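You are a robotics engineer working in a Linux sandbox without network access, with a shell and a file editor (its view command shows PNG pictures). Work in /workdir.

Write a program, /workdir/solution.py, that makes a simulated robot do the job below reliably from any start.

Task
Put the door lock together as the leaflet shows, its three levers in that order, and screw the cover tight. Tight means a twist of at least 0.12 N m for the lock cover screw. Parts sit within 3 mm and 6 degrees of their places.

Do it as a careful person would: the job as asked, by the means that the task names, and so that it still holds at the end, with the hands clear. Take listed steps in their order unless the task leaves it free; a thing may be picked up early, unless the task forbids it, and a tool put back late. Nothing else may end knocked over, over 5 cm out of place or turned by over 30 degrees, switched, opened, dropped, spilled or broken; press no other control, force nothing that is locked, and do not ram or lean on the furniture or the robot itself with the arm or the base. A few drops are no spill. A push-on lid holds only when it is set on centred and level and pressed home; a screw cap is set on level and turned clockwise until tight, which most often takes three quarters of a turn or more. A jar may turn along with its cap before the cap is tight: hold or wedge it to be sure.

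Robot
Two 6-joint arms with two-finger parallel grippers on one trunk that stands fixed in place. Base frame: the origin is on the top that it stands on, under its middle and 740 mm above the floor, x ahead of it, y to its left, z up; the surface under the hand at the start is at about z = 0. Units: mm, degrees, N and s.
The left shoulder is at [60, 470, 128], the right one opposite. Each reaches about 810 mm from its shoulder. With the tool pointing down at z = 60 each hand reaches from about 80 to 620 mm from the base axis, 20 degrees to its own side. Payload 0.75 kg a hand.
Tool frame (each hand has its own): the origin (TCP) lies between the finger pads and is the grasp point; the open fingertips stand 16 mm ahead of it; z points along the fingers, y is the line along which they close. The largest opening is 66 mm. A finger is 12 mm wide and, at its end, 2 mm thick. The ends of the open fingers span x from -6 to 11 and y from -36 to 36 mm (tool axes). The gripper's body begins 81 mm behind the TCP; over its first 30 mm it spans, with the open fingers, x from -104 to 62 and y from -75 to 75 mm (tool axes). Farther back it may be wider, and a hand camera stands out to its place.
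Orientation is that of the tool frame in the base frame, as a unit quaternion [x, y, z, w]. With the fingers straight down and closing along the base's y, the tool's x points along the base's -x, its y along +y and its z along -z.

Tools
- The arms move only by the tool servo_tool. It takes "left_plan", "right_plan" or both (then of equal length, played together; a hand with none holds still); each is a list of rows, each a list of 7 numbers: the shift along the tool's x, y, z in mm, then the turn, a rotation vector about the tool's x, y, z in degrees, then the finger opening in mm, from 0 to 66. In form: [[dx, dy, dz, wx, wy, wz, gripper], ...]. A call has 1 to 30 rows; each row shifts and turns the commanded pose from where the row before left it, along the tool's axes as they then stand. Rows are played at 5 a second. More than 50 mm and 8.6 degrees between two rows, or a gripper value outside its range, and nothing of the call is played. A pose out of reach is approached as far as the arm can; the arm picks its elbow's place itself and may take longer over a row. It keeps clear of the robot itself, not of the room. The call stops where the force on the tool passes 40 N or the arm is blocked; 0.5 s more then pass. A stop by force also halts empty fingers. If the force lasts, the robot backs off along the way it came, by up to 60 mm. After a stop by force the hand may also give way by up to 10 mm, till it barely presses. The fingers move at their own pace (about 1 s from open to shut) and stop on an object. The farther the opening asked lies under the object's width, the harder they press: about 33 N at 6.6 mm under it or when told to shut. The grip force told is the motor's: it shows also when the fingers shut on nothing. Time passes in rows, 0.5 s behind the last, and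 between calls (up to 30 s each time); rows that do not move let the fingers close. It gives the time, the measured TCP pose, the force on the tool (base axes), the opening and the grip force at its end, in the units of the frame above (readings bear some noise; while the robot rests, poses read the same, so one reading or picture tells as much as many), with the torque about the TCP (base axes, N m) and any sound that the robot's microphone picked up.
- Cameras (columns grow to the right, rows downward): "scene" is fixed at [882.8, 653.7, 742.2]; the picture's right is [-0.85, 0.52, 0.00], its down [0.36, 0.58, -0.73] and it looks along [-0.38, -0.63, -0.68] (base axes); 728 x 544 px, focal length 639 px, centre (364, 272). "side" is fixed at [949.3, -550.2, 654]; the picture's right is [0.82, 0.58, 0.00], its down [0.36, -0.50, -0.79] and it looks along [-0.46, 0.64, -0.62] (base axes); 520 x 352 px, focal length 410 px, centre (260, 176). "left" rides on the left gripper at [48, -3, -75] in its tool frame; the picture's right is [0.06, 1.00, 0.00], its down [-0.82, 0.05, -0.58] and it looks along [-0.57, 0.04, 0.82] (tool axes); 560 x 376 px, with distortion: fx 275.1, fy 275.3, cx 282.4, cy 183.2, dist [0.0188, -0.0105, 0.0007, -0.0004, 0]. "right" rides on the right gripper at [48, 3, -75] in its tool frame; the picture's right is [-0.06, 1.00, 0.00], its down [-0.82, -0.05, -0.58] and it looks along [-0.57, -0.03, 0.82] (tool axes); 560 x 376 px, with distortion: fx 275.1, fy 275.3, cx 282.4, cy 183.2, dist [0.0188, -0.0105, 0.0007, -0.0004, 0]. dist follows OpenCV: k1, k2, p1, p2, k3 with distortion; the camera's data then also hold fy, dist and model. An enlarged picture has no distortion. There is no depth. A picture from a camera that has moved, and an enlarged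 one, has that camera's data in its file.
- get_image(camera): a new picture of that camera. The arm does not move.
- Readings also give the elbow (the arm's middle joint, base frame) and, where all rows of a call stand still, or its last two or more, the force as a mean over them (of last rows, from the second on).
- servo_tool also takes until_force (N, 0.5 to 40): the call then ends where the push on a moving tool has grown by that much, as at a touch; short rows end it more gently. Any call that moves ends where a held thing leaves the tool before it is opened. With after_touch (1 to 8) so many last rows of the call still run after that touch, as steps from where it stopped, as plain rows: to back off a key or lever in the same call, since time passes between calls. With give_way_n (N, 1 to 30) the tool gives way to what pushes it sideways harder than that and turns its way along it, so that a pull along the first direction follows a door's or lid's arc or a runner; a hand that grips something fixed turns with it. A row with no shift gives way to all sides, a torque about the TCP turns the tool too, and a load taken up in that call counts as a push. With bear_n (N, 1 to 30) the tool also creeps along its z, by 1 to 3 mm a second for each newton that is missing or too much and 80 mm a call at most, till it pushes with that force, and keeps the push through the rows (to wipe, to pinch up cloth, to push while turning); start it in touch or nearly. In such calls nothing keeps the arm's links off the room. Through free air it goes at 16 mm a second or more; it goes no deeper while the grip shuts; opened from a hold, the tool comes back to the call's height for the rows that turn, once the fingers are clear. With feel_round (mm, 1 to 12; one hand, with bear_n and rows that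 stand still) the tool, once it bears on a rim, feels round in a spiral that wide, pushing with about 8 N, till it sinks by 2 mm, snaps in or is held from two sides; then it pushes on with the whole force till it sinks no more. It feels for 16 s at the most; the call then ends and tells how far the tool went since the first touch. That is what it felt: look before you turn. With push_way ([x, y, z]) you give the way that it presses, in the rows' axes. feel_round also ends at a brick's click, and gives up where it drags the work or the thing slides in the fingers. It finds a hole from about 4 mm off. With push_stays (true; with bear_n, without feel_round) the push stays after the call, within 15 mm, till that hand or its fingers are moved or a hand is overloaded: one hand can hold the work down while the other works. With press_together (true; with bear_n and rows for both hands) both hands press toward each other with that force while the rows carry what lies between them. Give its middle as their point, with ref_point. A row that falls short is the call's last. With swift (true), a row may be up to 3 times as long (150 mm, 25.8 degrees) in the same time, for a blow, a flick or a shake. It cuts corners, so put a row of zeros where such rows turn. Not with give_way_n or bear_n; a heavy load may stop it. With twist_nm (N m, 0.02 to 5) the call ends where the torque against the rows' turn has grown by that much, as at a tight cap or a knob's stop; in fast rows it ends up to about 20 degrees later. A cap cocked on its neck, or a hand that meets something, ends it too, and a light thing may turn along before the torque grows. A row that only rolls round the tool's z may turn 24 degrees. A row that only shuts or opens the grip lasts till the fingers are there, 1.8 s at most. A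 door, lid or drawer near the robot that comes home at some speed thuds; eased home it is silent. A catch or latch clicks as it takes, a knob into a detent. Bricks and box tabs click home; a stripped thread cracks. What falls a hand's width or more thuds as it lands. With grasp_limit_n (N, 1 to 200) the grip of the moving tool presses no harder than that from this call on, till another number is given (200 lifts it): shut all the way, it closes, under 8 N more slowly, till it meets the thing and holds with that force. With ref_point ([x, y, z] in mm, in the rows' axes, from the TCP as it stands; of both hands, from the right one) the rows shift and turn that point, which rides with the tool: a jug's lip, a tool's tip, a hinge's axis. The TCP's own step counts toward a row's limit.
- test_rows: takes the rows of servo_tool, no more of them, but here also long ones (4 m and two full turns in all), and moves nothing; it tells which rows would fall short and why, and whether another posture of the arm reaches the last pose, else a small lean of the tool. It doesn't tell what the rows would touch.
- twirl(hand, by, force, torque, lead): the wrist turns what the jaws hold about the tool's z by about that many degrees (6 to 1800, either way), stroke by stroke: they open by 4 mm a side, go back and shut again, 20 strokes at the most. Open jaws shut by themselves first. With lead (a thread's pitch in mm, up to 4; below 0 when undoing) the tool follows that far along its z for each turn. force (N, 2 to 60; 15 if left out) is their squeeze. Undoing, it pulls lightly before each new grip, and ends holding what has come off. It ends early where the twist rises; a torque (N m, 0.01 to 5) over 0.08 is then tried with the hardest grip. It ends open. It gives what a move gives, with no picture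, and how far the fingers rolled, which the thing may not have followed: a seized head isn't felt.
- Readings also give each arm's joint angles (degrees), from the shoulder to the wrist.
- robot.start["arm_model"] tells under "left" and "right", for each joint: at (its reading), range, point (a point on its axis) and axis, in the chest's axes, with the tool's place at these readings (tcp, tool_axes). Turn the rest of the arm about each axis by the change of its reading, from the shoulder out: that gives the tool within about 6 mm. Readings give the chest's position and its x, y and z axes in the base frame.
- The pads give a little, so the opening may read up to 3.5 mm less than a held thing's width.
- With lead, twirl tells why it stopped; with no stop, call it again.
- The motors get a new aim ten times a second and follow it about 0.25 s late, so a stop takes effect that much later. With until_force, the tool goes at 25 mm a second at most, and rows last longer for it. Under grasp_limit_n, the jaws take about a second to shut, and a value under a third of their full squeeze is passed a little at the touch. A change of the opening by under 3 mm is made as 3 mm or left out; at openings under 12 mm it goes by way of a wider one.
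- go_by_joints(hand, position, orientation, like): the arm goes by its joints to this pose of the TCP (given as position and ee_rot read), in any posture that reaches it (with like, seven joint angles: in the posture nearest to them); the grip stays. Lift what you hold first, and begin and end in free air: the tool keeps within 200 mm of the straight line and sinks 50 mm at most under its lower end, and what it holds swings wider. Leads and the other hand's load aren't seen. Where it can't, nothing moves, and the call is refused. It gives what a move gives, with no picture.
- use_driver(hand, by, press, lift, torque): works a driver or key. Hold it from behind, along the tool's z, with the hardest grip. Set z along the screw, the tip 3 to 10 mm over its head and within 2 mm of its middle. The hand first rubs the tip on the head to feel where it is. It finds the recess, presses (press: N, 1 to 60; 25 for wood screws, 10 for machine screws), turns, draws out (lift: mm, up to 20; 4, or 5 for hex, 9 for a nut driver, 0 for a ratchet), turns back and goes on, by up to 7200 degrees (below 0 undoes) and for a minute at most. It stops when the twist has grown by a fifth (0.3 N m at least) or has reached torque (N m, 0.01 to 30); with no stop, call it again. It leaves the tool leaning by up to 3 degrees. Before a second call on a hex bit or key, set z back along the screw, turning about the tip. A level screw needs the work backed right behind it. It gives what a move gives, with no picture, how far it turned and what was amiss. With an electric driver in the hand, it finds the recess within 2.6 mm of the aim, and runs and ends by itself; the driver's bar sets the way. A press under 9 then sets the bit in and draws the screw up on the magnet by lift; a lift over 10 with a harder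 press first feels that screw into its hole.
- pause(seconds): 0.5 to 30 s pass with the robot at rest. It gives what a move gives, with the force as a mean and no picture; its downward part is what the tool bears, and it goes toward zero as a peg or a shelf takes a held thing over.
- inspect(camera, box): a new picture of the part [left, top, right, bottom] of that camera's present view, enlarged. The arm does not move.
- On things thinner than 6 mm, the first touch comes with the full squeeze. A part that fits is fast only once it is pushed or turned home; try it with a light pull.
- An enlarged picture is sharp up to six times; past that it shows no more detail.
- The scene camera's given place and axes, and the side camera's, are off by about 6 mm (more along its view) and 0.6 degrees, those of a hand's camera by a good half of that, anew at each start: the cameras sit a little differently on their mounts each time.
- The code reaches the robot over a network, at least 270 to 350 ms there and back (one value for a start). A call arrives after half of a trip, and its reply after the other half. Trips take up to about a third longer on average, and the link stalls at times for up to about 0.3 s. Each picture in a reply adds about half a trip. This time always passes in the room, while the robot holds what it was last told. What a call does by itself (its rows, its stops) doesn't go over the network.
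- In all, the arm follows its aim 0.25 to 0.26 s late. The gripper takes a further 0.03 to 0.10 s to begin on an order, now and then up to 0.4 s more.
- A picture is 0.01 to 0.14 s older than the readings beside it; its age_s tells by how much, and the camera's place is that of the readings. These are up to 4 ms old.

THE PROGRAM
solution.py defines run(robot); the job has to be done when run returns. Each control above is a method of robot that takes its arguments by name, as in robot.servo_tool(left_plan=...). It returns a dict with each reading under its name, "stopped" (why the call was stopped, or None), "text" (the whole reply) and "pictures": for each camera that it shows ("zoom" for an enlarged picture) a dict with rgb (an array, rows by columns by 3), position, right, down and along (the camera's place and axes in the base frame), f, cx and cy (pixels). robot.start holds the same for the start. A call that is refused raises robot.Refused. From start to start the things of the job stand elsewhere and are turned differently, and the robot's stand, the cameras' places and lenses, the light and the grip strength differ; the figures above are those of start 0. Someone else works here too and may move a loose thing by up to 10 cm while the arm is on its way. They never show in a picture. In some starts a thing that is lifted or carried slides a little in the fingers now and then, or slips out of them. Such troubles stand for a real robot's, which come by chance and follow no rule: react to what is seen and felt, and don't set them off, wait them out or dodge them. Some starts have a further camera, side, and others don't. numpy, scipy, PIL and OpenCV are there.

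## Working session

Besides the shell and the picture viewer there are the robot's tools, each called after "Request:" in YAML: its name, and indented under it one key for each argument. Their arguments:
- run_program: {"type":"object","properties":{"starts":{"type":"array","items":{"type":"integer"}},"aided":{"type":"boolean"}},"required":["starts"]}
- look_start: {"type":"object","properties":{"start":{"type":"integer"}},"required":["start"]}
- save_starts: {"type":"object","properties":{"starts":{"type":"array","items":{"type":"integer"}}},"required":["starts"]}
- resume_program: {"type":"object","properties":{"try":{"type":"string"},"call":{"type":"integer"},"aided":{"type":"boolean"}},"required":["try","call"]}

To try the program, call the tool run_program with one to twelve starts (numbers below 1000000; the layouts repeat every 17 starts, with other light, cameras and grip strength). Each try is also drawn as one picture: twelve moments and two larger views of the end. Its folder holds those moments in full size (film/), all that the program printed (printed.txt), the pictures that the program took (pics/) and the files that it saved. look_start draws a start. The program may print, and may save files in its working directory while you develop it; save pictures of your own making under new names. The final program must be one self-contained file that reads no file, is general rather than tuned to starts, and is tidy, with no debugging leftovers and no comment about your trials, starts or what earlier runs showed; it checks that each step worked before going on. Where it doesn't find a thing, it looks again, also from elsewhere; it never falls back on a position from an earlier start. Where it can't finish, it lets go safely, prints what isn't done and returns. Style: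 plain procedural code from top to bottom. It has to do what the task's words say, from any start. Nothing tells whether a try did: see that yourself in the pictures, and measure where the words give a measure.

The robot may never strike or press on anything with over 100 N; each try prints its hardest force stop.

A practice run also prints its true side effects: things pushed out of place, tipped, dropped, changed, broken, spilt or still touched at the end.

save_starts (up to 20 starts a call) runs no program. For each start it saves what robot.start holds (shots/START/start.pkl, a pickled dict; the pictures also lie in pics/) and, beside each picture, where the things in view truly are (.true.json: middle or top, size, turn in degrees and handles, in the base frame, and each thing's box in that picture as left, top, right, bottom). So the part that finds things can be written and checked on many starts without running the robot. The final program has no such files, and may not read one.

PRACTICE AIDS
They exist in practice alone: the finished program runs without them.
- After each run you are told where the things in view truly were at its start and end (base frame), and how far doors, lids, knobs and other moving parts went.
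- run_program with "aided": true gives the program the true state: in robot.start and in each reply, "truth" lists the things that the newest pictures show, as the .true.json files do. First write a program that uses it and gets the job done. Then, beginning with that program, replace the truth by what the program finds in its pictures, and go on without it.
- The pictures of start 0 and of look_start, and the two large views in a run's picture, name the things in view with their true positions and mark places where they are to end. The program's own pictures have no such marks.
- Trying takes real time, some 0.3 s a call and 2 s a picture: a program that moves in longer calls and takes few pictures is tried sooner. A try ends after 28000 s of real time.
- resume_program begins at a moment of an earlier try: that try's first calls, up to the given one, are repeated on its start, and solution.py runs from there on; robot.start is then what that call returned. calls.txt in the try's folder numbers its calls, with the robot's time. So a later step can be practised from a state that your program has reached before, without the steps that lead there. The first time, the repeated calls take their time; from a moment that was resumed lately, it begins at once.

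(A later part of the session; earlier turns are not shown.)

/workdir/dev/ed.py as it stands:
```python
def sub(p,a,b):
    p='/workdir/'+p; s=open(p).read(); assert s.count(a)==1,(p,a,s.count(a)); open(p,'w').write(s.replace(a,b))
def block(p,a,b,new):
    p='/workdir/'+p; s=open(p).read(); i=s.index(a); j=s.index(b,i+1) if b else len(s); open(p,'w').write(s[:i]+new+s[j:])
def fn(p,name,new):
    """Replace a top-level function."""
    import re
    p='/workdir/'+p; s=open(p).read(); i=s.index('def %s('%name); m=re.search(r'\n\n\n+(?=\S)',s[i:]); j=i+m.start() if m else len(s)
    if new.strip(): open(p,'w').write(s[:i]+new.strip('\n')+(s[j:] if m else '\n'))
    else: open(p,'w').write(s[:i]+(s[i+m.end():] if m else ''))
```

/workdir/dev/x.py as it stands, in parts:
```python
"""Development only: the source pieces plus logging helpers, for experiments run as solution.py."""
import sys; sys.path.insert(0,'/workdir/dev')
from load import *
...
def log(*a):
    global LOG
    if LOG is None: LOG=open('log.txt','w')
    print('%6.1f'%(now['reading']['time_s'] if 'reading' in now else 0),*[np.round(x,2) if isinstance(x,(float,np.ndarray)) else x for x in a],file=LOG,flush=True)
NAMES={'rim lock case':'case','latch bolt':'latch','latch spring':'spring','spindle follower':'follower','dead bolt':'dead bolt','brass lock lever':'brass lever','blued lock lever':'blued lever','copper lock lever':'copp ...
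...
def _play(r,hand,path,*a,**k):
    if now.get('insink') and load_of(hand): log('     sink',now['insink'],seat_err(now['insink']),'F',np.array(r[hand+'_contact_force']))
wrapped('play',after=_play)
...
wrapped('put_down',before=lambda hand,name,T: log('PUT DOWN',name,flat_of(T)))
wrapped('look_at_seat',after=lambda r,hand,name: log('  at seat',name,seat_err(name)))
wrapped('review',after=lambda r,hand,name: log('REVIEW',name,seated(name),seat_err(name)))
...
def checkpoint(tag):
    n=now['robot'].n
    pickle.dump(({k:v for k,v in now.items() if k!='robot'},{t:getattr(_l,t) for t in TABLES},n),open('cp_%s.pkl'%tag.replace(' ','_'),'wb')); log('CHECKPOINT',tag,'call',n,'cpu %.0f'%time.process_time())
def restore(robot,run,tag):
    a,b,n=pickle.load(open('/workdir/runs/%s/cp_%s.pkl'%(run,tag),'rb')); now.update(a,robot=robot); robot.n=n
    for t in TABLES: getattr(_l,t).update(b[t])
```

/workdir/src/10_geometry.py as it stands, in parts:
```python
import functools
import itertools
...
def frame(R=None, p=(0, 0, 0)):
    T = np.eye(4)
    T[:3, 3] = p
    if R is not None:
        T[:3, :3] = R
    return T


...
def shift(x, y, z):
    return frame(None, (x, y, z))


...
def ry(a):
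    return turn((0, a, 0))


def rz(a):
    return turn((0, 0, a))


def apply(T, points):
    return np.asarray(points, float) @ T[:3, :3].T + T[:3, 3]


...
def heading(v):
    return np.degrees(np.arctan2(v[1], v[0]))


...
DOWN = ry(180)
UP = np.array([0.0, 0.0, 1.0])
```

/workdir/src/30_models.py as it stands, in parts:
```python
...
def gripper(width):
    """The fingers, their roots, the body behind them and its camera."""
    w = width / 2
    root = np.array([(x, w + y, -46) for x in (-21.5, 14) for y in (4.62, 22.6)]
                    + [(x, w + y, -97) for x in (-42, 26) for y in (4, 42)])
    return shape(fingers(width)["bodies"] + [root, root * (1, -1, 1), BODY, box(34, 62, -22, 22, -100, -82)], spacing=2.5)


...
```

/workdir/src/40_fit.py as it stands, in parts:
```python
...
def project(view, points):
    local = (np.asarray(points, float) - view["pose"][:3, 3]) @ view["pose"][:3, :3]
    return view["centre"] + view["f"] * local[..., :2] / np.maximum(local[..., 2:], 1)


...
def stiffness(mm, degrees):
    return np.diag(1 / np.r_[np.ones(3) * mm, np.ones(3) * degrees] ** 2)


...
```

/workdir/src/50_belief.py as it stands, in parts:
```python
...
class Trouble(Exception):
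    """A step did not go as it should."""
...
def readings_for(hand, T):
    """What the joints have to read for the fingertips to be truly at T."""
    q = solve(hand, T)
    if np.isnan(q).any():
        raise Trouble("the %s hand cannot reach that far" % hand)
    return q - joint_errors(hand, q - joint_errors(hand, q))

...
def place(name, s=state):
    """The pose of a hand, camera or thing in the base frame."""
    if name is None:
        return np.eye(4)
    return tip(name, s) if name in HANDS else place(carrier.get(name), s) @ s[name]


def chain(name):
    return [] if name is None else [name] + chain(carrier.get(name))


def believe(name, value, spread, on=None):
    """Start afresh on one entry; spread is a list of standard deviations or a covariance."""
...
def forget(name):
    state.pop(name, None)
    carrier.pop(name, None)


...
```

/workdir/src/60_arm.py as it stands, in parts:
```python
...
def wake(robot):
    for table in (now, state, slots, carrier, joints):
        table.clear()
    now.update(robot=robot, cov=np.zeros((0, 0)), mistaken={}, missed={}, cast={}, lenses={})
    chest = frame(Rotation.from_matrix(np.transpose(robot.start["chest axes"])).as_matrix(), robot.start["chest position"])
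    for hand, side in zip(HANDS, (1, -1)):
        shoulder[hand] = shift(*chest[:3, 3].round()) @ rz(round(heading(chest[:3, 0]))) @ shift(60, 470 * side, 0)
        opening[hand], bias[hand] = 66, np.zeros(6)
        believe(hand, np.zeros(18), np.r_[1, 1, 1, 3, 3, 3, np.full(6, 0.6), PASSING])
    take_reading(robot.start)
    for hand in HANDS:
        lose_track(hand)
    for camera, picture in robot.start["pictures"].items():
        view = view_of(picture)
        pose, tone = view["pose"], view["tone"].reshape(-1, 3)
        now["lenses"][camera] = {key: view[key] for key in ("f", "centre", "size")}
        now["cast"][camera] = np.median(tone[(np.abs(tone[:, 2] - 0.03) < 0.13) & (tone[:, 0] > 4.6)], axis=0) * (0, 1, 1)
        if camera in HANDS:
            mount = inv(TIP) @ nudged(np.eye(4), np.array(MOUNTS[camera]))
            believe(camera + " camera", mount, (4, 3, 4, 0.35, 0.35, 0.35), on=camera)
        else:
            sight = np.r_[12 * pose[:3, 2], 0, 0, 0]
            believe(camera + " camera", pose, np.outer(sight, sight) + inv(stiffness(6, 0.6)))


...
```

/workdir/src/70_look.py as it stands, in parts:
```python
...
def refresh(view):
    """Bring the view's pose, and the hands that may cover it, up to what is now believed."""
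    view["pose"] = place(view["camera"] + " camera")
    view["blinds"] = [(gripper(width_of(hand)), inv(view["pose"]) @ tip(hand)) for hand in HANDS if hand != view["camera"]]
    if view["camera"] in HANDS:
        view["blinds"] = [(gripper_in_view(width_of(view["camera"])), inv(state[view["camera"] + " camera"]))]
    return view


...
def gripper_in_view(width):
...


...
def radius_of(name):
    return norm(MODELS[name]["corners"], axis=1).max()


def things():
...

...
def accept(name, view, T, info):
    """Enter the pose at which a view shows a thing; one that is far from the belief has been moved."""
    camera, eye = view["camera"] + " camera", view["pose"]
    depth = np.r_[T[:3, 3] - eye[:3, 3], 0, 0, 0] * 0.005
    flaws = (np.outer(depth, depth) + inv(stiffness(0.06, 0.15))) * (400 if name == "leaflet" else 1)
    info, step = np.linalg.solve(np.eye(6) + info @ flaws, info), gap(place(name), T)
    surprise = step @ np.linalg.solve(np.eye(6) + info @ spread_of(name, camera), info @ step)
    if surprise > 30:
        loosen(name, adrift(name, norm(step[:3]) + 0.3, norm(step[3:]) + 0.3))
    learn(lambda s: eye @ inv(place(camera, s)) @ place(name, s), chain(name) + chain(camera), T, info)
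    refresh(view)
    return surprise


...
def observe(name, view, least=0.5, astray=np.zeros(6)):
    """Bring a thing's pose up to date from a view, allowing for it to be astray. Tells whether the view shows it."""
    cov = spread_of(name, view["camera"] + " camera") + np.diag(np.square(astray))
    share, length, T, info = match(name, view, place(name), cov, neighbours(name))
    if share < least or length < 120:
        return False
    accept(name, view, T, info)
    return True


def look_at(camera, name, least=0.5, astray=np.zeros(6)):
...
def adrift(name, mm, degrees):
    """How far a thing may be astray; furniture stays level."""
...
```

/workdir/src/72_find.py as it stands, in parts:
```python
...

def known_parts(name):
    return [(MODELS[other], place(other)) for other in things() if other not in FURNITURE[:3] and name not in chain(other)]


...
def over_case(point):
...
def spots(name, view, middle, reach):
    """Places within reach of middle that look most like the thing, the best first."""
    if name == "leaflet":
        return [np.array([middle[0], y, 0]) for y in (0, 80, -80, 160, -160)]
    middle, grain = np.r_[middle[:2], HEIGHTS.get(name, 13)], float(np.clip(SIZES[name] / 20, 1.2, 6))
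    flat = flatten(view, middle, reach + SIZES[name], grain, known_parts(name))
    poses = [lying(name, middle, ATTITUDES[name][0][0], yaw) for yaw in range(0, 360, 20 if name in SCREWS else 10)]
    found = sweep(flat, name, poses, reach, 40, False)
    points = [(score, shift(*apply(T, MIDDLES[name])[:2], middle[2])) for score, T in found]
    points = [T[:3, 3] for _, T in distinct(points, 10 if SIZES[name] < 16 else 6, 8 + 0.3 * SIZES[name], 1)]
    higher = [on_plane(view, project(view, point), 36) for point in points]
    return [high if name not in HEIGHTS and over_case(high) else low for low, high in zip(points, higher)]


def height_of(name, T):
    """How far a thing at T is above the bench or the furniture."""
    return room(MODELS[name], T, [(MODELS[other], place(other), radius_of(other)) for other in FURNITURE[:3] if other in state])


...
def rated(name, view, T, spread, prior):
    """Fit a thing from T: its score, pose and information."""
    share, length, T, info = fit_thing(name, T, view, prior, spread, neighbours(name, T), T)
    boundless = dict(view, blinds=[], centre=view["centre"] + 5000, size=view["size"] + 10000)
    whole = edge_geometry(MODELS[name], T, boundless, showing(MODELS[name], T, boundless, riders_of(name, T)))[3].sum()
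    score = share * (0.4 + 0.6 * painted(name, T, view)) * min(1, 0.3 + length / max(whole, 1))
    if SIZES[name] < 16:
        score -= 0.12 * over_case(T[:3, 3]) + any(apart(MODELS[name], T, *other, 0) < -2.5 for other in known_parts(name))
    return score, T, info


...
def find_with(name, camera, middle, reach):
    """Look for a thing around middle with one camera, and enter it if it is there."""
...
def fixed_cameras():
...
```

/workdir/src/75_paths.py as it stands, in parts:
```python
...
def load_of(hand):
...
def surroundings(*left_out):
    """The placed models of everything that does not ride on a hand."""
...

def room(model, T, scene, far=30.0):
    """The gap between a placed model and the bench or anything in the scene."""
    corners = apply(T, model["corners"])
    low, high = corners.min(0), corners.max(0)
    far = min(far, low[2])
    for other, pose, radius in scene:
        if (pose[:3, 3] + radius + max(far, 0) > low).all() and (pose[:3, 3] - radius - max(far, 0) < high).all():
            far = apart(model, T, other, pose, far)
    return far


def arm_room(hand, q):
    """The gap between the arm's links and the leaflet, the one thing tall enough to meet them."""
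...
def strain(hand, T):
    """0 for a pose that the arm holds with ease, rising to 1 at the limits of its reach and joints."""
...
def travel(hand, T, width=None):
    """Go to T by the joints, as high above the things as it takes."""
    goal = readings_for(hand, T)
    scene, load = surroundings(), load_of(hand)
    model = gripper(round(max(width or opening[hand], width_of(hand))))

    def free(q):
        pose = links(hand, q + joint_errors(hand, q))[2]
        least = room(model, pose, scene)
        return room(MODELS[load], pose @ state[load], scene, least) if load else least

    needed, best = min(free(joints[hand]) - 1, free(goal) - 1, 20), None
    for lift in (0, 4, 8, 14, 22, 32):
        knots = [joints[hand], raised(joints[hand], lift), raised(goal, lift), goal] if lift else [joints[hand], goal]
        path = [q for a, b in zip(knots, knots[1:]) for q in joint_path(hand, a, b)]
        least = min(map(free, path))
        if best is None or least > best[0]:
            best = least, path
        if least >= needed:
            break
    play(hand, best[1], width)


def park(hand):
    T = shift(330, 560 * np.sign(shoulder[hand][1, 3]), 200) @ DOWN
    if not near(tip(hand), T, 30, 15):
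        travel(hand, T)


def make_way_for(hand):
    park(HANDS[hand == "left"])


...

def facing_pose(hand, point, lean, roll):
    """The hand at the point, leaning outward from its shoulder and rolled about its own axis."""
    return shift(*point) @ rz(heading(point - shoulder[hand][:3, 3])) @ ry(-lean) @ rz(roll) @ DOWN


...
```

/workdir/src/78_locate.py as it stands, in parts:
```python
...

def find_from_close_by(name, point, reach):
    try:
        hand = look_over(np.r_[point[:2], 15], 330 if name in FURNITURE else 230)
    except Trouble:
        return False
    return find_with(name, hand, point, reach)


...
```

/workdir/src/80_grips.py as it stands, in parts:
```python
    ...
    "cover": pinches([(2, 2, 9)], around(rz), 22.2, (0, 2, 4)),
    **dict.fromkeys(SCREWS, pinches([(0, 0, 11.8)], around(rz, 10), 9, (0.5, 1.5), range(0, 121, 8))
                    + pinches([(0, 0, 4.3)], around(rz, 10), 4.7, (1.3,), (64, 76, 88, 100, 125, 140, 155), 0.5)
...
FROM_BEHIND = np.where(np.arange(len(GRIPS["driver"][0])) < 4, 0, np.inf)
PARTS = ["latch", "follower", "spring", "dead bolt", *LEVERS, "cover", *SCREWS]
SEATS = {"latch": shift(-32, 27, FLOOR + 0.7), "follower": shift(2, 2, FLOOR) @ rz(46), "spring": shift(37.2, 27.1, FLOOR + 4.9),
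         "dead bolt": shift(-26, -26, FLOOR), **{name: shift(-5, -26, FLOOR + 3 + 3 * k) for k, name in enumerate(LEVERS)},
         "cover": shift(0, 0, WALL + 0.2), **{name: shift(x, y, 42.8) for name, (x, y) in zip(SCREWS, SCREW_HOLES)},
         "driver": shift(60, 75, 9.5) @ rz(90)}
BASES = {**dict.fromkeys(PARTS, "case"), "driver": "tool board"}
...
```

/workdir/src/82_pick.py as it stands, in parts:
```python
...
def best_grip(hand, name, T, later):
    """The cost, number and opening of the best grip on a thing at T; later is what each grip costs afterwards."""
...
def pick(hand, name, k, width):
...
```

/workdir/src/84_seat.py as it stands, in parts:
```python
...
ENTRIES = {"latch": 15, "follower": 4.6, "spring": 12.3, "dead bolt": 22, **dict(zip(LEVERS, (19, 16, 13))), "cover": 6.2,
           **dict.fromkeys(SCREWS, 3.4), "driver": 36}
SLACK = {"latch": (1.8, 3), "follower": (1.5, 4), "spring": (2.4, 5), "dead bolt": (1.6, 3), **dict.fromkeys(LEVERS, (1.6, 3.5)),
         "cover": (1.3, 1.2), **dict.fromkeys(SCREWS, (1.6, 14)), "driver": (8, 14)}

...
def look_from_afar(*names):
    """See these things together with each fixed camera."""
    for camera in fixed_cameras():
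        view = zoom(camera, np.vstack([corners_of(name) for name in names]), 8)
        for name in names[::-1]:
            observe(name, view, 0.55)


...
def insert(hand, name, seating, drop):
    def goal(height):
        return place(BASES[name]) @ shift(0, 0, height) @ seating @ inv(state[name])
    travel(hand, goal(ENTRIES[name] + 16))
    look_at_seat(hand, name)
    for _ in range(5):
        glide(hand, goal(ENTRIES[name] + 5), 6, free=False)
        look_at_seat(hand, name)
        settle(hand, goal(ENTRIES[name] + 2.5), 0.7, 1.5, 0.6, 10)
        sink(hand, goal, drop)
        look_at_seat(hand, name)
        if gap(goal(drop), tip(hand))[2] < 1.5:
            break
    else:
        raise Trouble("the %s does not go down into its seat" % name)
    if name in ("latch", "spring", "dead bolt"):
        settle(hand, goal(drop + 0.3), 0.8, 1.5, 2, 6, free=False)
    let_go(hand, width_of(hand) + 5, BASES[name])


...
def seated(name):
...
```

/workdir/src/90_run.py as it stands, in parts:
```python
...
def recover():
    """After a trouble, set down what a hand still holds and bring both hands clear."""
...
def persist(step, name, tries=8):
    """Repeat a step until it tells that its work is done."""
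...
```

```bash
cd /workdir && cat src/40_fit.py src/45_search.py src/86_case.py; cat dev/ed.py
```

```text
# ---------------------------------------------------------------- fitting shapes to pictures


def view_of(picture):
    """A picture without distortion, with its camera's pose."""
    axes = np.column_stack([picture["right"], picture["down"], picture["along"]])
    pose = frame(Rotation.from_matrix(axes).as_matrix(), picture["position"])
    rgb = picture["rgb"]
    tone = np.log(cv2.GaussianBlur(rgb.astype(np.float32), (0, 0), 0.7) + 22)
    mix = np.array([[0.33, 0.34, 0.33], [1.0, -1.0, 0.0], [0.5, 0.5, -1.0]], np.float32)
    return dict(rgb=rgb, tone=cv2.transform(tone, mix), pose=pose, told=pose, f=picture["f"],
                centre=np.array([picture["cx"], picture["cy"]]) - 0.5, size=np.array(rgb.shape[1::-1]), blinds=[])


def project(view, points):
    local = (np.asarray(points, float) - view["pose"][:3, 3]) @ view["pose"][:3, :3]
    return view["centre"] + view["f"] * local[..., :2] / np.maximum(local[..., 2:], 1)


def rays_of(view, pixels):
    flat = (np.asarray(pixels, float) - view["centre"]) / view["f"]
    return np.concatenate([flat, np.ones_like(flat[..., :1])], -1) @ view["pose"][:3, :3].T


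def on_plane(view, pixels, z):
    rays, eye = rays_of(view, pixels), view["pose"][:3, 3]
    return eye + rays * ((z - eye[2]) / np.minimum(rays[..., 2:], -1e-3))


def inside(view, pixels, margin=3):
    return ((pixels > margin) & (pixels < view["size"] - 1 - margin)).all(-1)


def sample(image, pixels):
    grid = pixels.reshape(len(pixels), -1, 2).astype(np.float32)
    out = cv2.remap(image, grid[..., 0], grid[..., 1], cv2.INTER_LINEAR, borderMode=cv2.BORDER_REPLICATE)
    return out.reshape(pixels.shape[:-1] + image.shape[2:])


def facing(model, eye):
    """The samples on a sharp edge that faces the eye, or on a round body's outline."""
    rays = eye - model["points"]
    a, b = (rays * model["a"]).sum(1) > 0, (rays * model["b"]).sum(1) > 0
    return np.flatnonzero(np.where(model["smooth"], a != b, a | b))


def showing(model, T, view, others=()):
    """The model's edge samples that the view sees, past its fingers and the other (model, pose) pairs."""
    eye = view["pose"][:3, 3]
    local_eye = apply(inv(T), eye)
    seen = facing(model, local_eye)
    seen = seen[inside(view, project(view, apply(T, model["points"][seen])))]
    seen = seen[~hidden(model, model["points"][seen], local_eye)]
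    blinds = [(other, view["pose"] @ pose, 0.5) for other, pose in view["blinds"]]
    for other, pose, grown in blinds + [(other, pose, -0.1) for other, pose in others]:
        back = inv(pose)
        seen = seen[~hidden(other, apply(back @ T, model["points"][seen]), apply(back, eye), grown)]
    return seen


def edge_geometry(model, T, view, seen):
    """Pixels and normals of the samples, and how a nudge of T moves them along their normals."""
    points = apply(T, model["points"][seen])
    pixels = project(view, points)
    run = project(view, points + 0.1 * model["along"][seen] @ T[:3, :3].T) - pixels
    normals = unit(run[:, ::-1] * (1, -1))
    R = view["pose"][:3, :3]
    depth = np.maximum((points - view["pose"][:3, 3]) @ R[:, 2], 1)
    slope = np.column_stack([normals * view["f"], -((pixels - view["centre"]) * normals).sum(1)]) / depth[:, None] @ R.T
    jacobian = np.hstack([slope, np.radians(np.cross(points - T[:3, 3], slope))])
    return pixels, normals, jacobian, model["weight"][seen] * norm(run, axis=1) * 10


def edge_profiles(view, pixels, normals, reach):
    """Edge strength along each normal, at whole pixel steps from -reach to reach."""
    steps = np.arange(-reach - 1, reach + 2)[None, :, None]
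    line = pixels[:, None] + steps * normals[:, None]
    side = (normals[:, ::-1] * (1, -1))[:, None]
    rows = [sample(view["tone"], line + k * side) for k in (-1.5, 0, 1.5)]
    mean = sum(rows) / 3
    across = norm(mean[:, 2:] - mean[:, :-2], axis=2)
    return np.maximum(across - 0.5 * norm(rows[2] - rows[0], axis=2)[:, 1:-1], 0)


def edge_offsets(view, pixels, normals, spread):
    """How far along its normal each sample's edge lies, and how clear that edge is (0 to 1)."""
    reach = int(2.2 * spread + 2)
    strength = edge_profiles(view, pixels, normals, reach)
    low, mid, high = strength[:, :-2], strength[:, 1:-1], strength[:, 2:]
    offsets = np.arange(1 - reach, reach) + 0.5 * (high - low) / np.maximum(2 * mid - low - high, 1e-6)
    clear = np.where((mid >= low) & (mid > high), mid ** 2 / (mid ** 2 + 0.09 ** 2), 0)
    best = np.argmax(clear * np.sqrt(mid) * np.exp(-0.5 * np.minimum(offsets / spread, 9) ** 2), axis=1)
    rows = np.arange(len(pixels))
    return offsets[rows, best].clip(-reach, reach), clear[rows, best]


def evidence(model, T, view, others=(), slack=1.3):
    """The visible edge samples, the length of each in pixels, and how well the picture confirms it."""
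    seen = showing(model, T, view, others)
    if len(seen) < 4:
        return seen[:0], np.zeros(0), np.zeros(0)
    pixels, normals, _, length = edge_geometry(model, T, view, seen)
    offsets, clear = edge_offsets(view, pixels, normals, slack)
    return seen, length, clear * np.exp(-0.5 * (offsets / slack) ** 2) / model.get("clarity", 1)


def support(model, T, view, others=(), slack=1.3):
    """The share of the visible edges that the picture confirms, and their length in pixels."""
    _, length, confirmed = evidence(model, T, view, others, slack)
    return float(length @ confirmed / max(length.sum(), 1e-9)), float(length.sum())


def stiffness(mm, degrees):
    return np.diag(1 / np.r_[np.ones(3) * mm, np.ones(3) * degrees] ** 2)


def fit(model, T, view, prior, spread, others=(), anchor=None):
    """Draw the model onto the view's edges. spread is the first search width in mm; prior ties T to anchor.

    Returns the pose and the information that the picture holds about it."""
    anchor = T if anchor is None else anchor
    scale = view["f"] / norm(view["pose"][:3, 3] - T[:3, 3])
    widths = [max(spread * scale, 1.0)]
    while widths[-1] > 1.0:
        widths.append(max(widths[-1] / 1.6, 1.0))
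    checked = None
    for width in widths + [1.0]:
        if checked is None or not near(T, checked, 1.0, 2.0):
            checked, visible = T, showing(model, T, view, others)
        seen = visible[::1 + int(len(visible) * width / 2500)]
        if len(seen) < 4:
            return T, np.zeros((6, 6))
        pixels, normals, jacobian, length = edge_geometry(model, T, view, seen)
        offsets, clear = edge_offsets(view, pixels, normals, width)
        jacobian, offsets, weight = jacobian / width, offsets / width, clear * np.minimum(length / 6, 1)
        step, pull = np.zeros(6), gap(T, anchor)
        for soft in (1.5, 1.0, 0.7, 0.6):
            robust = weight / (1 + ((offsets - jacobian @ step) / soft) ** 2) ** 2
            info = jacobian.T @ (jacobian * robust[:, None])
            step = np.linalg.solve(info + prior, jacobian.T @ (offsets * robust) + prior @ pull)
        T = nudged(T, step)
    edge_error = 0.3 + 0.05 * scale
    return T, info / (1 + robust.sum() / 10) / edge_error ** 2


def fit_coil(T, view, prior, spread, others, anchor):
    """A coil fits as well when it is screwed along itself: try its phases, then find its ends."""
    model = MODELS["spring"]
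    fits = [fit(model, T @ rx(roll), view, prior, spread, others, anchor @ rx(roll))[0] for roll in (0, 120, 240)]
    T = max(fits, key=lambda pose: support(model, pose, view, others)[0])
    seen, length, confirmed = evidence(LONG_COIL, T, view, others)
    gains, runs = length * (confirmed - 0.45), LONG_COIL["run"][seen]
    run = max(np.arange(-24, 25) * PITCH / 12, key=lambda x: gains[np.abs(runs - x) < 4 * PITCH].sum() - abs(x) / 10)
    T, info = fit(model, T @ shift(run, 0, 0) @ rx(360 * run / PITCH), view, prior, 0.2, others)
    along = np.r_[T[:3, 0], 0, 0, 0]
    unrolled = frame((swing(anchor[:3, 0], T[:3, 0]) @ anchor)[:3, :3], T[:3, 3])
    return *support(model, T, view, others), unrolled, np.linalg.solve(np.eye(6) + 0.3 * info @ np.outer(along, along), info)


def fit_thing(name, T, view, prior, spread, others, anchor):
    """Fit a thing from T: the support and edge length found, its pose and the information about it."""
    if name == "spring":
        return fit_coil(T, view, prior, spread, others, anchor)
    T, info = fit(MODELS[name], T, view, prior, spread, others, anchor)
    share, length = support(MODELS[name], T, view, others)
    return (0.8 * share + 0.55 * gleam(name, T, view) if name in SCREWS else share), length, T, info

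# ---------------------------------------------------------------- searching a level plane


def ramp(values, low, high):
    return np.clip((values - low) / (high - low), 0, 1)


def suits(colour, flat):
    """How well each cell of a flattened picture goes with a colour, from 0 to 1."""
    if colour.startswith("not "):
        return 1 - suits(colour[4:], flat)
    light, red, yellow = np.moveaxis(flat["tone"], -1, 0)
    copper = ramp(red - 0.3 * yellow, 0.1, 0.2)
    if colour == "steel":
        wide, narrow = (cv2.getStructuringElement(cv2.MORPH_ELLIPSE, (2 * round(mm / flat["grain"]) + 1,) * 2) for mm in (1.8, 0.9))
        glitter = cv2.morphologyEx(np.ascontiguousarray(light), cv2.MORPH_TOPHAT, wide) * ramp(-yellow, -0.3, -0.2)
        return cv2.morphologyEx(ramp(glitter, 0.03, 0.15), cv2.MORPH_CLOSE, narrow)
    return {"brass": ramp(yellow, 0.3, 0.46) * (1 - copper), "copper": copper, "blue": ramp(-yellow, 0.12, 0.26),
            "wood": ramp(yellow, 0.07, 0.15) * ramp(-yellow, -0.48, -0.36), "grey": ramp(-np.abs(yellow), -0.15, -0.07)}[colour]


def cover_up(mask, view, model, T):
    for body in model["bodies"]:
        cv2.fillConvexPoly(mask, cv2.convexHull(project(view, apply(T, body)).clip(-9000, 9000).round().astype(np.int32)), 0)


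def open_sight(view, others=()):
    """1 where the picture is covered neither by the hands nor by these placed models."""
    mask = np.ones(view["rgb"].shape[:2], np.float32)
    for model, T in [(model, view["pose"] @ pose) for model, pose in view["blinds"]] + list(others):
        cover_up(mask, view, model, T)
    return cv2.erode(mask, np.ones((5, 5)))


def flatten(view, middle, reach, grain, others=()):
    """The picture laid onto the level plane through middle."""
    n = int(reach / grain)
    steps = np.arange(-n, n + 1) * grain
    x, y = np.meshgrid(middle[0] + steps, middle[1] + steps)
    pixels = project(view, np.stack([x, y, np.full_like(x, middle[2])], -1))
    blur = 0.4 * grain * view["f"] / norm(view["pose"][:3, 3] - middle)
    tone = sample(cv2.GaussianBlur(view["tone"], (0, 0), max(blur, 0.3)), pixels)
    valid = inside(view, pixels) & (sample(open_sight(view, others), pixels) > 0.99)
    valid = cv2.erode(valid.astype(np.uint8), np.ones((3, 3))) > 0
    return dict(view=view, middle=np.asarray(middle, float), n=n, grain=grain, tone=tone, valid=valid)


def edge_maps(flat):
    """How clear an edge each cell holds, in eight directions."""
    gx, gy = (cv2.Sobel(flat["tone"], cv2.CV_32F, k, 1 - k, scale=0.25) for k in (1, 0))
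    xx, xy, yy = ((a * b).sum(2) for a, b in ((gx, gx), (gx, gy), (gy, gy)))
    power, way = np.hypot(xx - yy, 2 * xy), np.arctan2(2 * xy, xx - yy)
    clear = power / (power + 0.13 ** 2) * flat["valid"]
    maps = np.array([cv2.GaussianBlur(cv2.dilate(clear * np.cos(way - k * np.pi / 4).clip(0) ** 2, np.ones((2, 2))),
                                      (0, 0), 0.7) for k in range(8)], np.float32)
    maps -= 0.6 * np.array([cv2.blur(m, (9, 9)) for m in maps])
    maps[:, ~flat["valid"]] = 0.08
    return maps


def cells_of(flat, points):
    eye = flat["view"]["pose"][:3, 3]
    cast = eye + (points - eye) * ((flat["middle"][2] - eye[2]) / (points[:, 2:] - eye[2]))
    return (cast[:, :2] - flat["middle"][:2]) / flat["grain"] + flat["n"]


def sweep(flat, name, poses, reach, keep=4, edges=True):
    """Slide a thing over the plane in each of the poses, scoring edges and colours; the best (score, pose) pairs."""
    model, r = MODELS[name], int(reach / flat["grain"])
    maps = list(edge_maps(flat)) if edges else []
    maps += [np.where(flat["valid"], suits(colour, flat), 0.3 * edges) for colour, _ in PAINT[name]]
    maps = np.pad(np.array(maps, np.float32), ((0, 0), (r, r), (r, r)), constant_values=0.08)
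    eye, found = flat["view"]["pose"][:3, 3], []
    for T in poses:
        groups = [(np.full(len(points), 8 * edges + k), cells_of(flat, apply(T, points)), 0.5 / len(PAINT[name]))
                  for k, (_, points) in enumerate(PAINT[name])]
        if edges:
            local_eye = apply(inv(T), eye)
            seen = facing(model, local_eye)
            total = np.cumsum(model["weight"][seen])
            seen = seen[np.unique(np.searchsorted(total, (np.arange(220) + 0.5) / 220 * total[-1]))]
            seen = seen[~hidden(model, model["points"][seen], local_eye)]
            cells = cells_of(flat, apply(T, model["points"][seen]))
            run = cells_of(flat, apply(T, model["points"][seen] + 0.1 * model["along"][seen])) - cells
            groups.append((np.round(np.arctan2(run[:, 0], -run[:, 1]) / (np.pi / 8)).astype(int) % 8, cells + 0.5, 1))
        score = np.zeros((2 * r + 1, 2 * r + 1), np.float32)
        for layers, cells, share in groups:
            part = np.zeros_like(score)
            for k, (i, j) in zip(layers.tolist(), cells.round().astype(int).clip(0, 2 * flat["n"]).tolist()):
                part += maps[k, j:j + 2 * r + 1, i:i + 2 * r + 1]
            score += part * (share / max(len(layers), 1))
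        for _ in range(keep if not edges else 2):
            _, best, _, (i, j) = cv2.minMaxLoc(score)
            found.append((best, shift((i - r) * flat["grain"], (j - r) * flat["grain"], 0) @ T))
            cv2.circle(score, (i, j), 6, -9, -1)
    return distinct(found, keep, 5 * flat["grain"], 14 if edges else 360)


def distinct(found, keep, mm, degrees):
    out = []
    for item in sorted(found, key=lambda item: -item[0]):
        if not any(norm(item[1][:3, 3] - other[1][:3, 3]) < mm and near(item[1], other[1], mm, degrees) for other in out):
            out.append(item)
            if len(out) == keep:
                break
    return out


def painted(name, T, view):
    """How well the picture's colours go with a thing at T, from 0 to 1."""
    if name in SCREWS:
        return 1.0
    flat, shares = flatten(view, apply(T, MIDDLES[name]), 1.3 * SIZES[name] + 15, max(SIZES[name] / 60, 0.45)), []
    for colour, points in PAINT[name]:
        points = apply(T, points)[inside(view, project(view, apply(T, points)))]
        if len(points):
            shares.append(sample(suits(colour, flat), cells_of(flat, points)).mean())
    return float(np.mean(shares)) if shares else 0.0


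def gleam(name, T, view):
    """How well a screw's outline at T holds the glitter around it, from 0 to 1."""
    flat = flatten(view, apply(T, MIDDLES[name]), 20, 0.3)
    mask = np.zeros(flat["valid"].shape, np.uint8)
    for body in MODELS[name]["bodies"]:
        cv2.fillConvexPoly(mask, cv2.convexHull(cells_of(flat, apply(T, body)).round().astype(np.int32)), 1)
    away, glitter = 0.3 * cv2.distanceTransform(1 - mask, cv2.DIST_L2, 3), suits("steel", flat) * flat["valid"]
    area = max((mask * flat["valid"]).sum(), 0.6 * mask.sum(), 1)
    return float(np.clip((glitter[away == 0].sum() - glitter[(away > 0.7) & (away < 6)].sum()) / area, 0, 1))
# ---------------------------------------------------------------- bringing the case within a hand's reach


def span_costs(hand, cells, tips, costs):
    """For each (x, y, yaw) of the case, the least cost of having the hand at any of these poses in the case's frame."""
    wrists = (tips @ inv(TIP) @ shift(0, 0, -WRIST))[:, :3, 3]
    order = np.argsort(costs)
    order = order[np.unique((wrists[order] / 18).round(), axis=0, return_index=True)[1]]
    toward = (complex(*shoulder[hand][:2, 3]) - cells[:, 0] - 1j * cells[:, 1]) * np.exp(-1j * np.radians(cells[:, 2]))
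    spans = distance.cdist(np.column_stack([toward.real, toward.imag, np.full(len(cells), shoulder[hand][2, 3])]), wrists[order])
    return (costs[order] + np.interp(spans, (550, 570, 583, 592, 598, 700), (0, 0.3, 1, 2.2, 8, 60))).min(1)


def work_costs(hand, names, cells):
    """For each (x, y, yaw) of the case, the cost of fitting these parts with this hand."""
    total = np.zeros(len(cells))
    for name in names:
        k, tips, costs = seatable(name)
        poses, _, extra = GRIPS[name]
        picks = np.minimum(effort(hand, place(name) @ poses), 3) if name in state else 0 * extra
        total += span_costs(hand, cells, tips, costs + extra[k] + picks[k] + slant(tips))
        if name in SCREWS:
            total += 2 * span_costs(hand, cells, (SEATS[name] @ shift(0, 0, 14) @ GRIPS["driver"][0])[:1], np.zeros(1))
    return total


def bench_room(cells):
    """For each (x, y, yaw) of the case, its gap to the other things on the bench."""
    ends = np.array([95 + 70j, -95 + 70j, -95 - 70j, 95 - 70j])
    outline = np.linspace(ends, np.roll(ends, 1), 14, endpoint=False).ravel()
    points = cells[:, :1] + 1j * cells[:, 1:2] + outline * np.exp(1j * np.radians(cells[:, 2:]))
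    return gaps_on_bench(points, [name for name in things() if not set(chain(name)) & {"case", *HANDS}]).min(1)


def case_route(hand, names):
    """Poses that take the case, clear of the other things, to where the hand can fit these parts best."""
    T = place("case")
    steps = np.arange(-18, 19)
    grid = np.stack(np.meshgrid(T[0, 3] + 10 * steps, T[1, 3] + 12 * steps, heading(T[:3, 0]) + 6 * steps, indexing="ij"), -1)
    here = (18, 18, 18)
    gaps = bench_room(grid.reshape(-1, 3)).reshape(grid.shape[:3])
    allowed = (gaps >= min(4, gaps[here])) & (grid[..., 0] <= max(T[0, 3], 520))
    toll = np.where(allowed, 0.01 * (12 - gaps).clip(0), np.inf)
    moves = np.stack(np.meshgrid(*[(-1, 0, 1)] * 3, indexing="ij"), -1)
    fares = norm(moves * (0.04, 0.05, 0.12), axis=-1)
    costs = np.full(gaps.shape, np.inf)
    costs[here] = 0
    for _ in range(36):
        costs = np.minimum(costs, ndimage.grey_erosion(costs, structure=-fares, mode="nearest") + toll)
    reached = np.isfinite(costs)
    totals = costs + 0.8 * (costs > 0)
    totals[reached] += work_costs(hand, names, grid[reached]) + 0.03 * (12 - gaps[reached]).clip(0)
    route = [np.unravel_index(totals.argmin(), totals.shape)]
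    while route[-1] != here:
        nearby = [tuple(cell) for cell in (route[-1] + moves.reshape(-1, 3)).clip(0, 36)]
        route.append(min((costs[cell] + fare, cell) for cell, fare in zip(nearby, fares.flat) if cell != route[-1])[1])
    return [shift(*grid[cell][:2], 0) @ rz(grid[cell][2]) for cell in route[-2::-1]]


def slide_case(step, pivot):
    """Take it that the case went along with this step of a point on it."""
    state["case"] = shift(*pivot[:2] + step[:2], 0) @ rz(step[5]) @ shift(*-pivot[:2], 0) @ state["case"]
    slip = np.r_[np.radians(np.cross(UP, state["case"][:3, 3] - pivot)), UP] * (2 + 0.3 * abs(step[5]) + 0.1 * norm(step[:3]))
    loosen("case", np.outer(slip, slip) + np.diag([2.0, 2.0, 0, 0, 0, 0]))


def case_grip(hand, handle, route):
    """The cost, number and opening of the best grip for leading the case along the route."""
    T = place("case")
    grips = inv(T) @ place(handle) @ GRIPS[handle][0]
    step = gap(T, route[min(5, len(route) - 1)])
    spin, arms = 65 * np.radians(step[5]), grips[:, :3, 3] @ T[:3, :3].T
    twist = np.abs(65 * spin - np.cross(arms, step[:3])[:, 2]) / np.hypot(norm(step[:2]), spin)
    efforts = np.array([effort(hand, pose @ grips) for pose in route[:14]])
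    return best_grip(hand, handle, place(handle), 2 * efforts.clip(0, 6).mean(0) + efforts[:4].max(0) / 4 + twist / 20)


def drag_case(hand, handle, k, width, route):
    """Lead the case along as much of the route as one grip allows."""
    reach_for(hand, handle, k, width)
    grasp(hand, handle, k)
    grip, unloaded, stuck = inv(place("case")) @ place(handle) @ GRIPS[handle][0][k], bias[hand], 0
    try:
        while route and stuck < 4:
            T, start = place("case"), tip(hand)
            left = np.array([norm(gap(T, pose) * (1, 1, 0, 0, 0, 1.5)) for pose in route])
            route = route[left.argmin():]
            stuck = 0 if left.argmin() else stuck + 1
            if len(route) == 1 and left.min() < 6:
                break
            ahead = route[min(2, len(route) - 1)]
            goal = ahead @ inv(T) @ start
            goal = frame((rz(gap(start, goal)[5] + heading(start[:2, 1]) - heading((T @ grip)[:2, 1])) @ T @ grip)[:3, :3],
                         np.r_[goal[:2, 3], (T @ grip)[2, 3]])
            if effort(hand, goal) == np.inf or room(gripper(width_of(hand)), goal, surroundings(*PARTS, "case")) < 3:
                break
            doubt[hand] = 3 * SCATTER ** 2
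            glide(hand, goal, 8)
            slide_case(gap(start, tip(hand)), start[:3, 3])
            if not any(look_at(camera, "case", 0.45) for camera in fixed_cameras() + [hand]):
                break
    finally:
        bias[hand] = unloaded
        let_go(hand, width)
        loosen("case", (1.5, 1.5, 0, 0, 0, 1.5))
    insist(hand, "case", 0.42, adrift("case", 3, 3))


def bring_case(hand, names):
    """Move the case, by a wall or by the cover's boss, until the hand can fit these things with ease."""
    handle = "cover" if seated("cover") else "case"
    for _ in range(6):
        route = case_route(hand, names)
        if not route:
            return
        grips = {mover: case_grip(mover, handle, route) for mover in HANDS}
        mover = min(HANDS, key=lambda mover: grips[mover][0] + 2 * (mover != hand))
        if grips[mover][0] == np.inf:
            return
        make_way_for(mover)
        drag_case(mover, handle, *grips[mover][1:], route)
def sub(p,a,b):
    p='/workdir/'+p; s=open(p).read(); assert s.count(a)==1,(p,a,s.count(a)); open(p,'w').write(s.replace(a,b))
def block(p,a,b,new):
    p='/workdir/'+p; s=open(p).read(); i=s.index(a); j=s.index(b,i+1) if b else len(s); open(p,'w').write(s[:i]+new+s[j:])
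def fn(p,name,new):
    """Replace a top-level function."""
    import re
    p='/workdir/'+p; s=open(p).read(); i=s.index('def %s('%name); m=re.search(r'\n\n\n+(?=\S)',s[i:]); j=i+m.start() if m else len(s)
    if new.strip(): open(p,'w').write(s[:i]+new.strip('\n')+(s[j:] if m else '\n'))
    else: open(p,'w').write(s[:i]+(s[i+m.end():] if m else ''))
```

```bash
cd /workdir && cat > /tmp/e.py <<'E'
import sys; sys.path.insert(0,'/workdir/dev')
from ed import *
sub('src/70_look.py','''    depth = np.r_[T[:3, 3] - eye[:3, 3], 0, 0, 0] * 0.005
    flaws = (np.outer(depth, depth) + inv(stiffness(0.06, 0.15))) * (400 if name == "leaflet" else 1)
''','''    depth = np.r_[T[:3, 3] - eye[:3, 3], 0, 0, 0] * (0.005 + 50 / SIZES[name] ** 3)
    flaws = (np.outer(depth, depth) + inv(stiffness(0.06, max(0.15, 10 / SIZES[name])))) * (400 if name == "leaflet" else 1)
''')
sub('src/70_look.py','''        view["blinds"] = [(gripper_in_view(''','''        view["blinds"] += [(gripper_in_view(''')
sub('src/70_look.py','length < 120:','length < min(120, 9 * SIZES[name]):')
sub('src/75_paths.py','''    scene, load = surroundings(), load_of(hand)
''','''    scene, load = surroundings() + partner(hand), load_of(hand)
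''')
sub('src/75_paths.py','''def room(model''','''def other_hand(hand):
    return HANDS[hand == "left"]


def partner(hand):
    """The other hand as an obstacle."""
    return [(gripper(66), tip(other_hand(hand)), 220)]


def room(model''')
sub('src/75_paths.py','''    park(HANDS[hand == "left"])''','''    park(other_hand(hand))''')
sub('src/75_paths.py','''def park(hand):
''','''def park(hand):
    now["witnesses"].discard(hand)
''')
sub('src/60_arm.py','cast={}, lenses={})','cast={}, lenses={}, witnesses=set())')
block('src/75_paths.py','def facing_pose',None,'''def facing_pose(hand, point, lean, roll, veer=0.0):
    """The hand at the point, leaning outward from its shoulder and rolled about its own axis."""
    return shift(*point) @ rz(heading(point - shoulder[hand][:3, 3]) + veer) @ ry(-lean) @ rz(roll) @ DOWN


def lookout(hand, point, distance, lean=0):
    """A free pose from which the hand's camera sees the point between the open fingers, from about that far and that lean."""
    scene, choices = surroundings(), []
    for farther, leant, (roll, veer) in itertools.product((0, 30, 70, 120), range(0, 50, 8),
                                                          ((0, 0), (-40, 0), (40, 0), (180, 0), (0, -25), (0, 25))):
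        sight = apply(shift(*state[hand + " camera"][:3, 3]) @ ry(-20), (0, 0, distance + farther))
        T = facing_pose(hand, point, leant, roll, veer) @ shift(*-sight)
        cost = strain(hand, T)
        if cost < 0.8:
            choices.append((cost + abs(leant - lean) / 30 + farther / 40 + (abs(roll) + abs(veer)) / 60, T))
    for _, T in sorted(choices, key=lambda item: item[0]):
        if (room(gripper(66), T, scene) >= 24 and room(gripper(66), T, partner(hand), 60) >= 60
                and arm_room(hand, readings_for(hand, T)) > 5):
            return T
    raise Trouble("the %s hand finds no place to look from" % hand)


def call_witness(hand, point):
    """Have the other hand's camera watch from the side what this hand does at the point."""
    other = other_hand(hand)
    if other not in now["witnesses"]:
        with contextlib.suppress(Trouble):
            travel(other, lookout(other, point, 320, 40), 66)
            now["witnesses"].add(other)
''')
sub('src/10_geometry.py','import functools','import contextlib\nimport functools')
sub('src/84_seat.py','''    """See these things together with each fixed camera."""
    for camera in fixed_cameras():''','''    """See these things together with each camera that stands off."""
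    for camera in fixed_cameras() + list(now["witnesses"]):''')
sub('src/84_seat.py','''    travel(hand, goal(ENTRIES[name] + 16))
''','''    travel(hand, goal(ENTRIES[name] + 16))
    if name in SCREWS:
        call_witness(hand, place(name)[:3, 3] - 20 * UP)
''')
sub('src/84_seat.py','**dict.fromkeys(SCREWS, 3.4)','**dict.fromkeys(SCREWS, 5.2)')
sub('src/84_seat.py','dict.fromkeys(SCREWS, (1.6, 14))','dict.fromkeys(SCREWS, (1.6, 9))')
sub('src/80_grips.py','shift(x, y, 42.8)','shift(x, y, 41)')
sub('src/80_grips.py','9, (0.5, 1.5), range(0, 121, 8))','9, (0.7, 1.7, 2.7), range(0, 121, 8))')
# search on the closed case
fn('src/72_find.py','known_parts','''def closed():
    return carrier.get("cover") == "case"


def known_parts(name):
    """The placed models of the things that may be mistaken for this one."""
    return [(MODELS[other], place(other)) for other in things() if other not in FURNITURE[:3] and name not in chain(other)
            and not (closed() and other in PARTS[:8])]''')
sub('src/72_find.py','project(view, point), 36) for','project(view, point), 50 if closed() else 36) for')
sub('src/72_find.py','''    """How far a thing at T is above the bench or the furniture."""
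    return room(MODELS[name], T, [(MODELS[other], place(other), radius_of(other)) for other in FURNITURE[:3] if other in state])''','''    """How far a thing at T is above the bench, the furniture or the closed case."""
    grounds = [other for other in FURNITURE[:3] + ["cover"] * closed() if other in state]
    return room(MODELS[name], T, [(MODELS[other], place(other), radius_of(other)) for other in grounds])''')
sub('src/72_find.py','score -= 0.12 * over_case(T[:3, 3]) +','score -= 0.12 * (over_case(T[:3, 3]) and not closed()) +')
sub('src/78_locate.py','''    return find_with(name, hand, point, reach)
''','''    return find_in_seat(name, hand, point) or find_with(name, hand, point, reach)
''')
sub('src/78_locate.py','''def find_from_close_by''','''def find_in_seat(name, camera, point):
    """Whether a thing that was lost near its seat has fallen into it."""
    base = BASES.get(name)
    if base not in state or norm((place(base) @ SEATS[name])[:2, 3] - point[:2]) > 40:
        return False
    look_at(camera, base, 0.42, adrift(base, 4, 2))
    believe(name, SEATS[name], (1, 1, 1, 3, 3, 3), on=base)
    if look_at(camera, name, 0.6) and seated(name):
        return True
    forget(name)
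    return False


def find_from_close_by''')
E
python /tmp/e.py; cat > solution.py <<'E'
import sys; sys.path.insert(0,'/workdir/dev')
from x import *
def run(robot):
    robot=rec.Rec(robot); restore(robot,'017_start0' if abs(robot.start['time_s']-249)<1 else '017_start6','cover'); now['witnesses']=set()
    try:
        for name in PARTS[8:]:
            log('====',name); persist(fit_part,name,3); checkpoint(name)
        h='left'; make_way_for(h)
        c,k,w=best_grip(h,'driver',place('driver'),FROM_BEHIND); pick(h,'driver',k,w); log('in hand',state['driver'][:3,2:].T); checkpoint('driver')
    except Trouble as e:
        log('TROUBLE',e); recover()
E
cat >> dev/x.py <<'E'
def true_of(name):
    """The truth's entry nearest to the believed place of a thing."""
    c=apply(place(name),MIDDLES[name]); ts=[t for t in now['reading'].get('truth',[]) if NAMES.get(t['name'])==name.split()[-1] or NAMES.get(t['name'])==name]
    t=min(ts,key=lambda t:norm(t['centre']-c),default=None)
    return t and (t['centre'],t['yaw'],t['tilt'])
def true_seat(name):
    """The true middle of a thing relative to its seat, in the base's frame."""
    a,b=true_of(name),true_of(BASES[name])
    return a and b and ('TRUE',(apply(inv(shift(*b[0][:2],0)@rz(b[1])),a[0])-apply(SEATS[name],MIDDLES[name])).round(1).tolist(),'tilt',a[2])
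E
sed -i "s/log('     sink',now\['insink'\],seat_err(now\['insink'\]),'F',np.array(r\[hand+'_contact_force'\]))/log('     sink',now['insink'],seat_err(now['insink']),'F',np.array(r[hand+'_contact_force']),true_seat(now['insink']))/; s/log('  at seat',name,seat_err(name))/log('  at seat',name,seat_err(name),true_seat(name))/" dev/x.py; python -c "
import sys; sys.path.insert(0,'dev')
from x import *
print({k:round(0.005+50/v**3,4) for k,v in SIZES.items()})"
```

```text
{'case': np.float64(0.005), 'latch': np.float64(0.0053), 'follower': np.float64(0.0166), 'spring': np.float64(0.0202), 'dead bolt': np.float64(0.0052), 'cover': np.float64(0.0051), 'driver': np.float64(0.0055), 'leaflet': np.float64(0.005), 'parts board': np.float64(0.005), 'tool board': np.float64(0.005), 'brass lever': np.float64(0.0063), 'blued lever': np.float64(0.0063), 'copper lever': np.float64(0.0063), 'first screw': np.float64(0.1093), 'second screw': np.float64(0.1093)}
```

Request:
resume_program:
  try: "017_start0"
  call: 189
  aided: true

```text
start 0: the program ran to its end; ended at 696 s after 287 calls; force stops 0; side effects: lock driver is still touched; picture: runs/019_start0/film.png
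truly, at the start (base frame, mm): rim lock case middle [482.0, 22.0, 25.0], turned -151.0 degrees; latch bolt middle [326.0, -237.0, 14.0], turned 140.0 degrees; latch spring middle [382.0, -165.0, 14.0], turned 77.0 degrees; spindle follower middle [405.0, -319.0, 17.0], turned -101.0 degrees; dead bolt middle [430.0, -220.0, 25.0], turned 90.0 degrees; brass lock lever middle [530.0, -272.0, 19.0], turned 90.0 degrees; blued lock lever middle [485.0, -272.0, 19.0], turned 90.0 degrees; copper lock lever middle [575.0, -272.0, 19.0], turned 90.0 degrees; lock cover middle [500.0, 390.0, 19.0], turned -101.0 degrees; lock cover screw middle [483.0, 269.0, 13.0], turned 119.0 degrees; lock cover screw middle [458.0, 172.0, 4.0], turned 117.0 degrees; lock leaflet middle [179.0, 97.0, 133.0], turned 91.0 degrees; short screwdriver middle [380.0, 346.0, 57.0], turned -78.0 degrees; lock cover board middle [461.0, 299.0, 23.0], turned 97.0 degrees; lock parts board middle [470.0, -220.0, 9.0], turned 90.0 degrees
truly, at the end (base frame, mm): rim lock case middle [378.0, 83.0, 25.0], turned 180.0 degrees; latch bolt middle [326.0, -237.0, 14.0], turned 140.0 degrees; latch spring middle [382.0, -165.0, 14.0], turned 77.0 degrees; spindle follower middle [405.0, -319.0, 17.0], turned -101.0 degrees; dead bolt middle [430.0, -220.0, 25.0], turned 90.0 degrees; brass lock lever middle [530.0, -272.0, 19.0], turned 90.0 degrees; blued lock lever middle [485.0, -272.0, 19.0], turned 90.0 degrees; copper lock lever middle [575.0, -272.0, 19.0], turned 90.0 degrees; lock cover middle [377.0, 83.0, 51.0], turned 179.0 degrees; lock cover screw middle [410.0, 81.0, 48.0], turned 99.0 degrees; lock cover screw middle [324.0, 95.0, 48.0], turned -175.0 degrees; short screwdriver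 middle [380.0, 346.0, 113.0], turned -79.0 degrees; lock cover board middle [462.0, 298.0, 23.0], turned 97.0 degrees; lock leaflet middle [177.0, 97.0, 133.0], turned 91.0 degrees; lock parts board middle [470.0, -220.0, 9.0], turned 90.0 degrees
```

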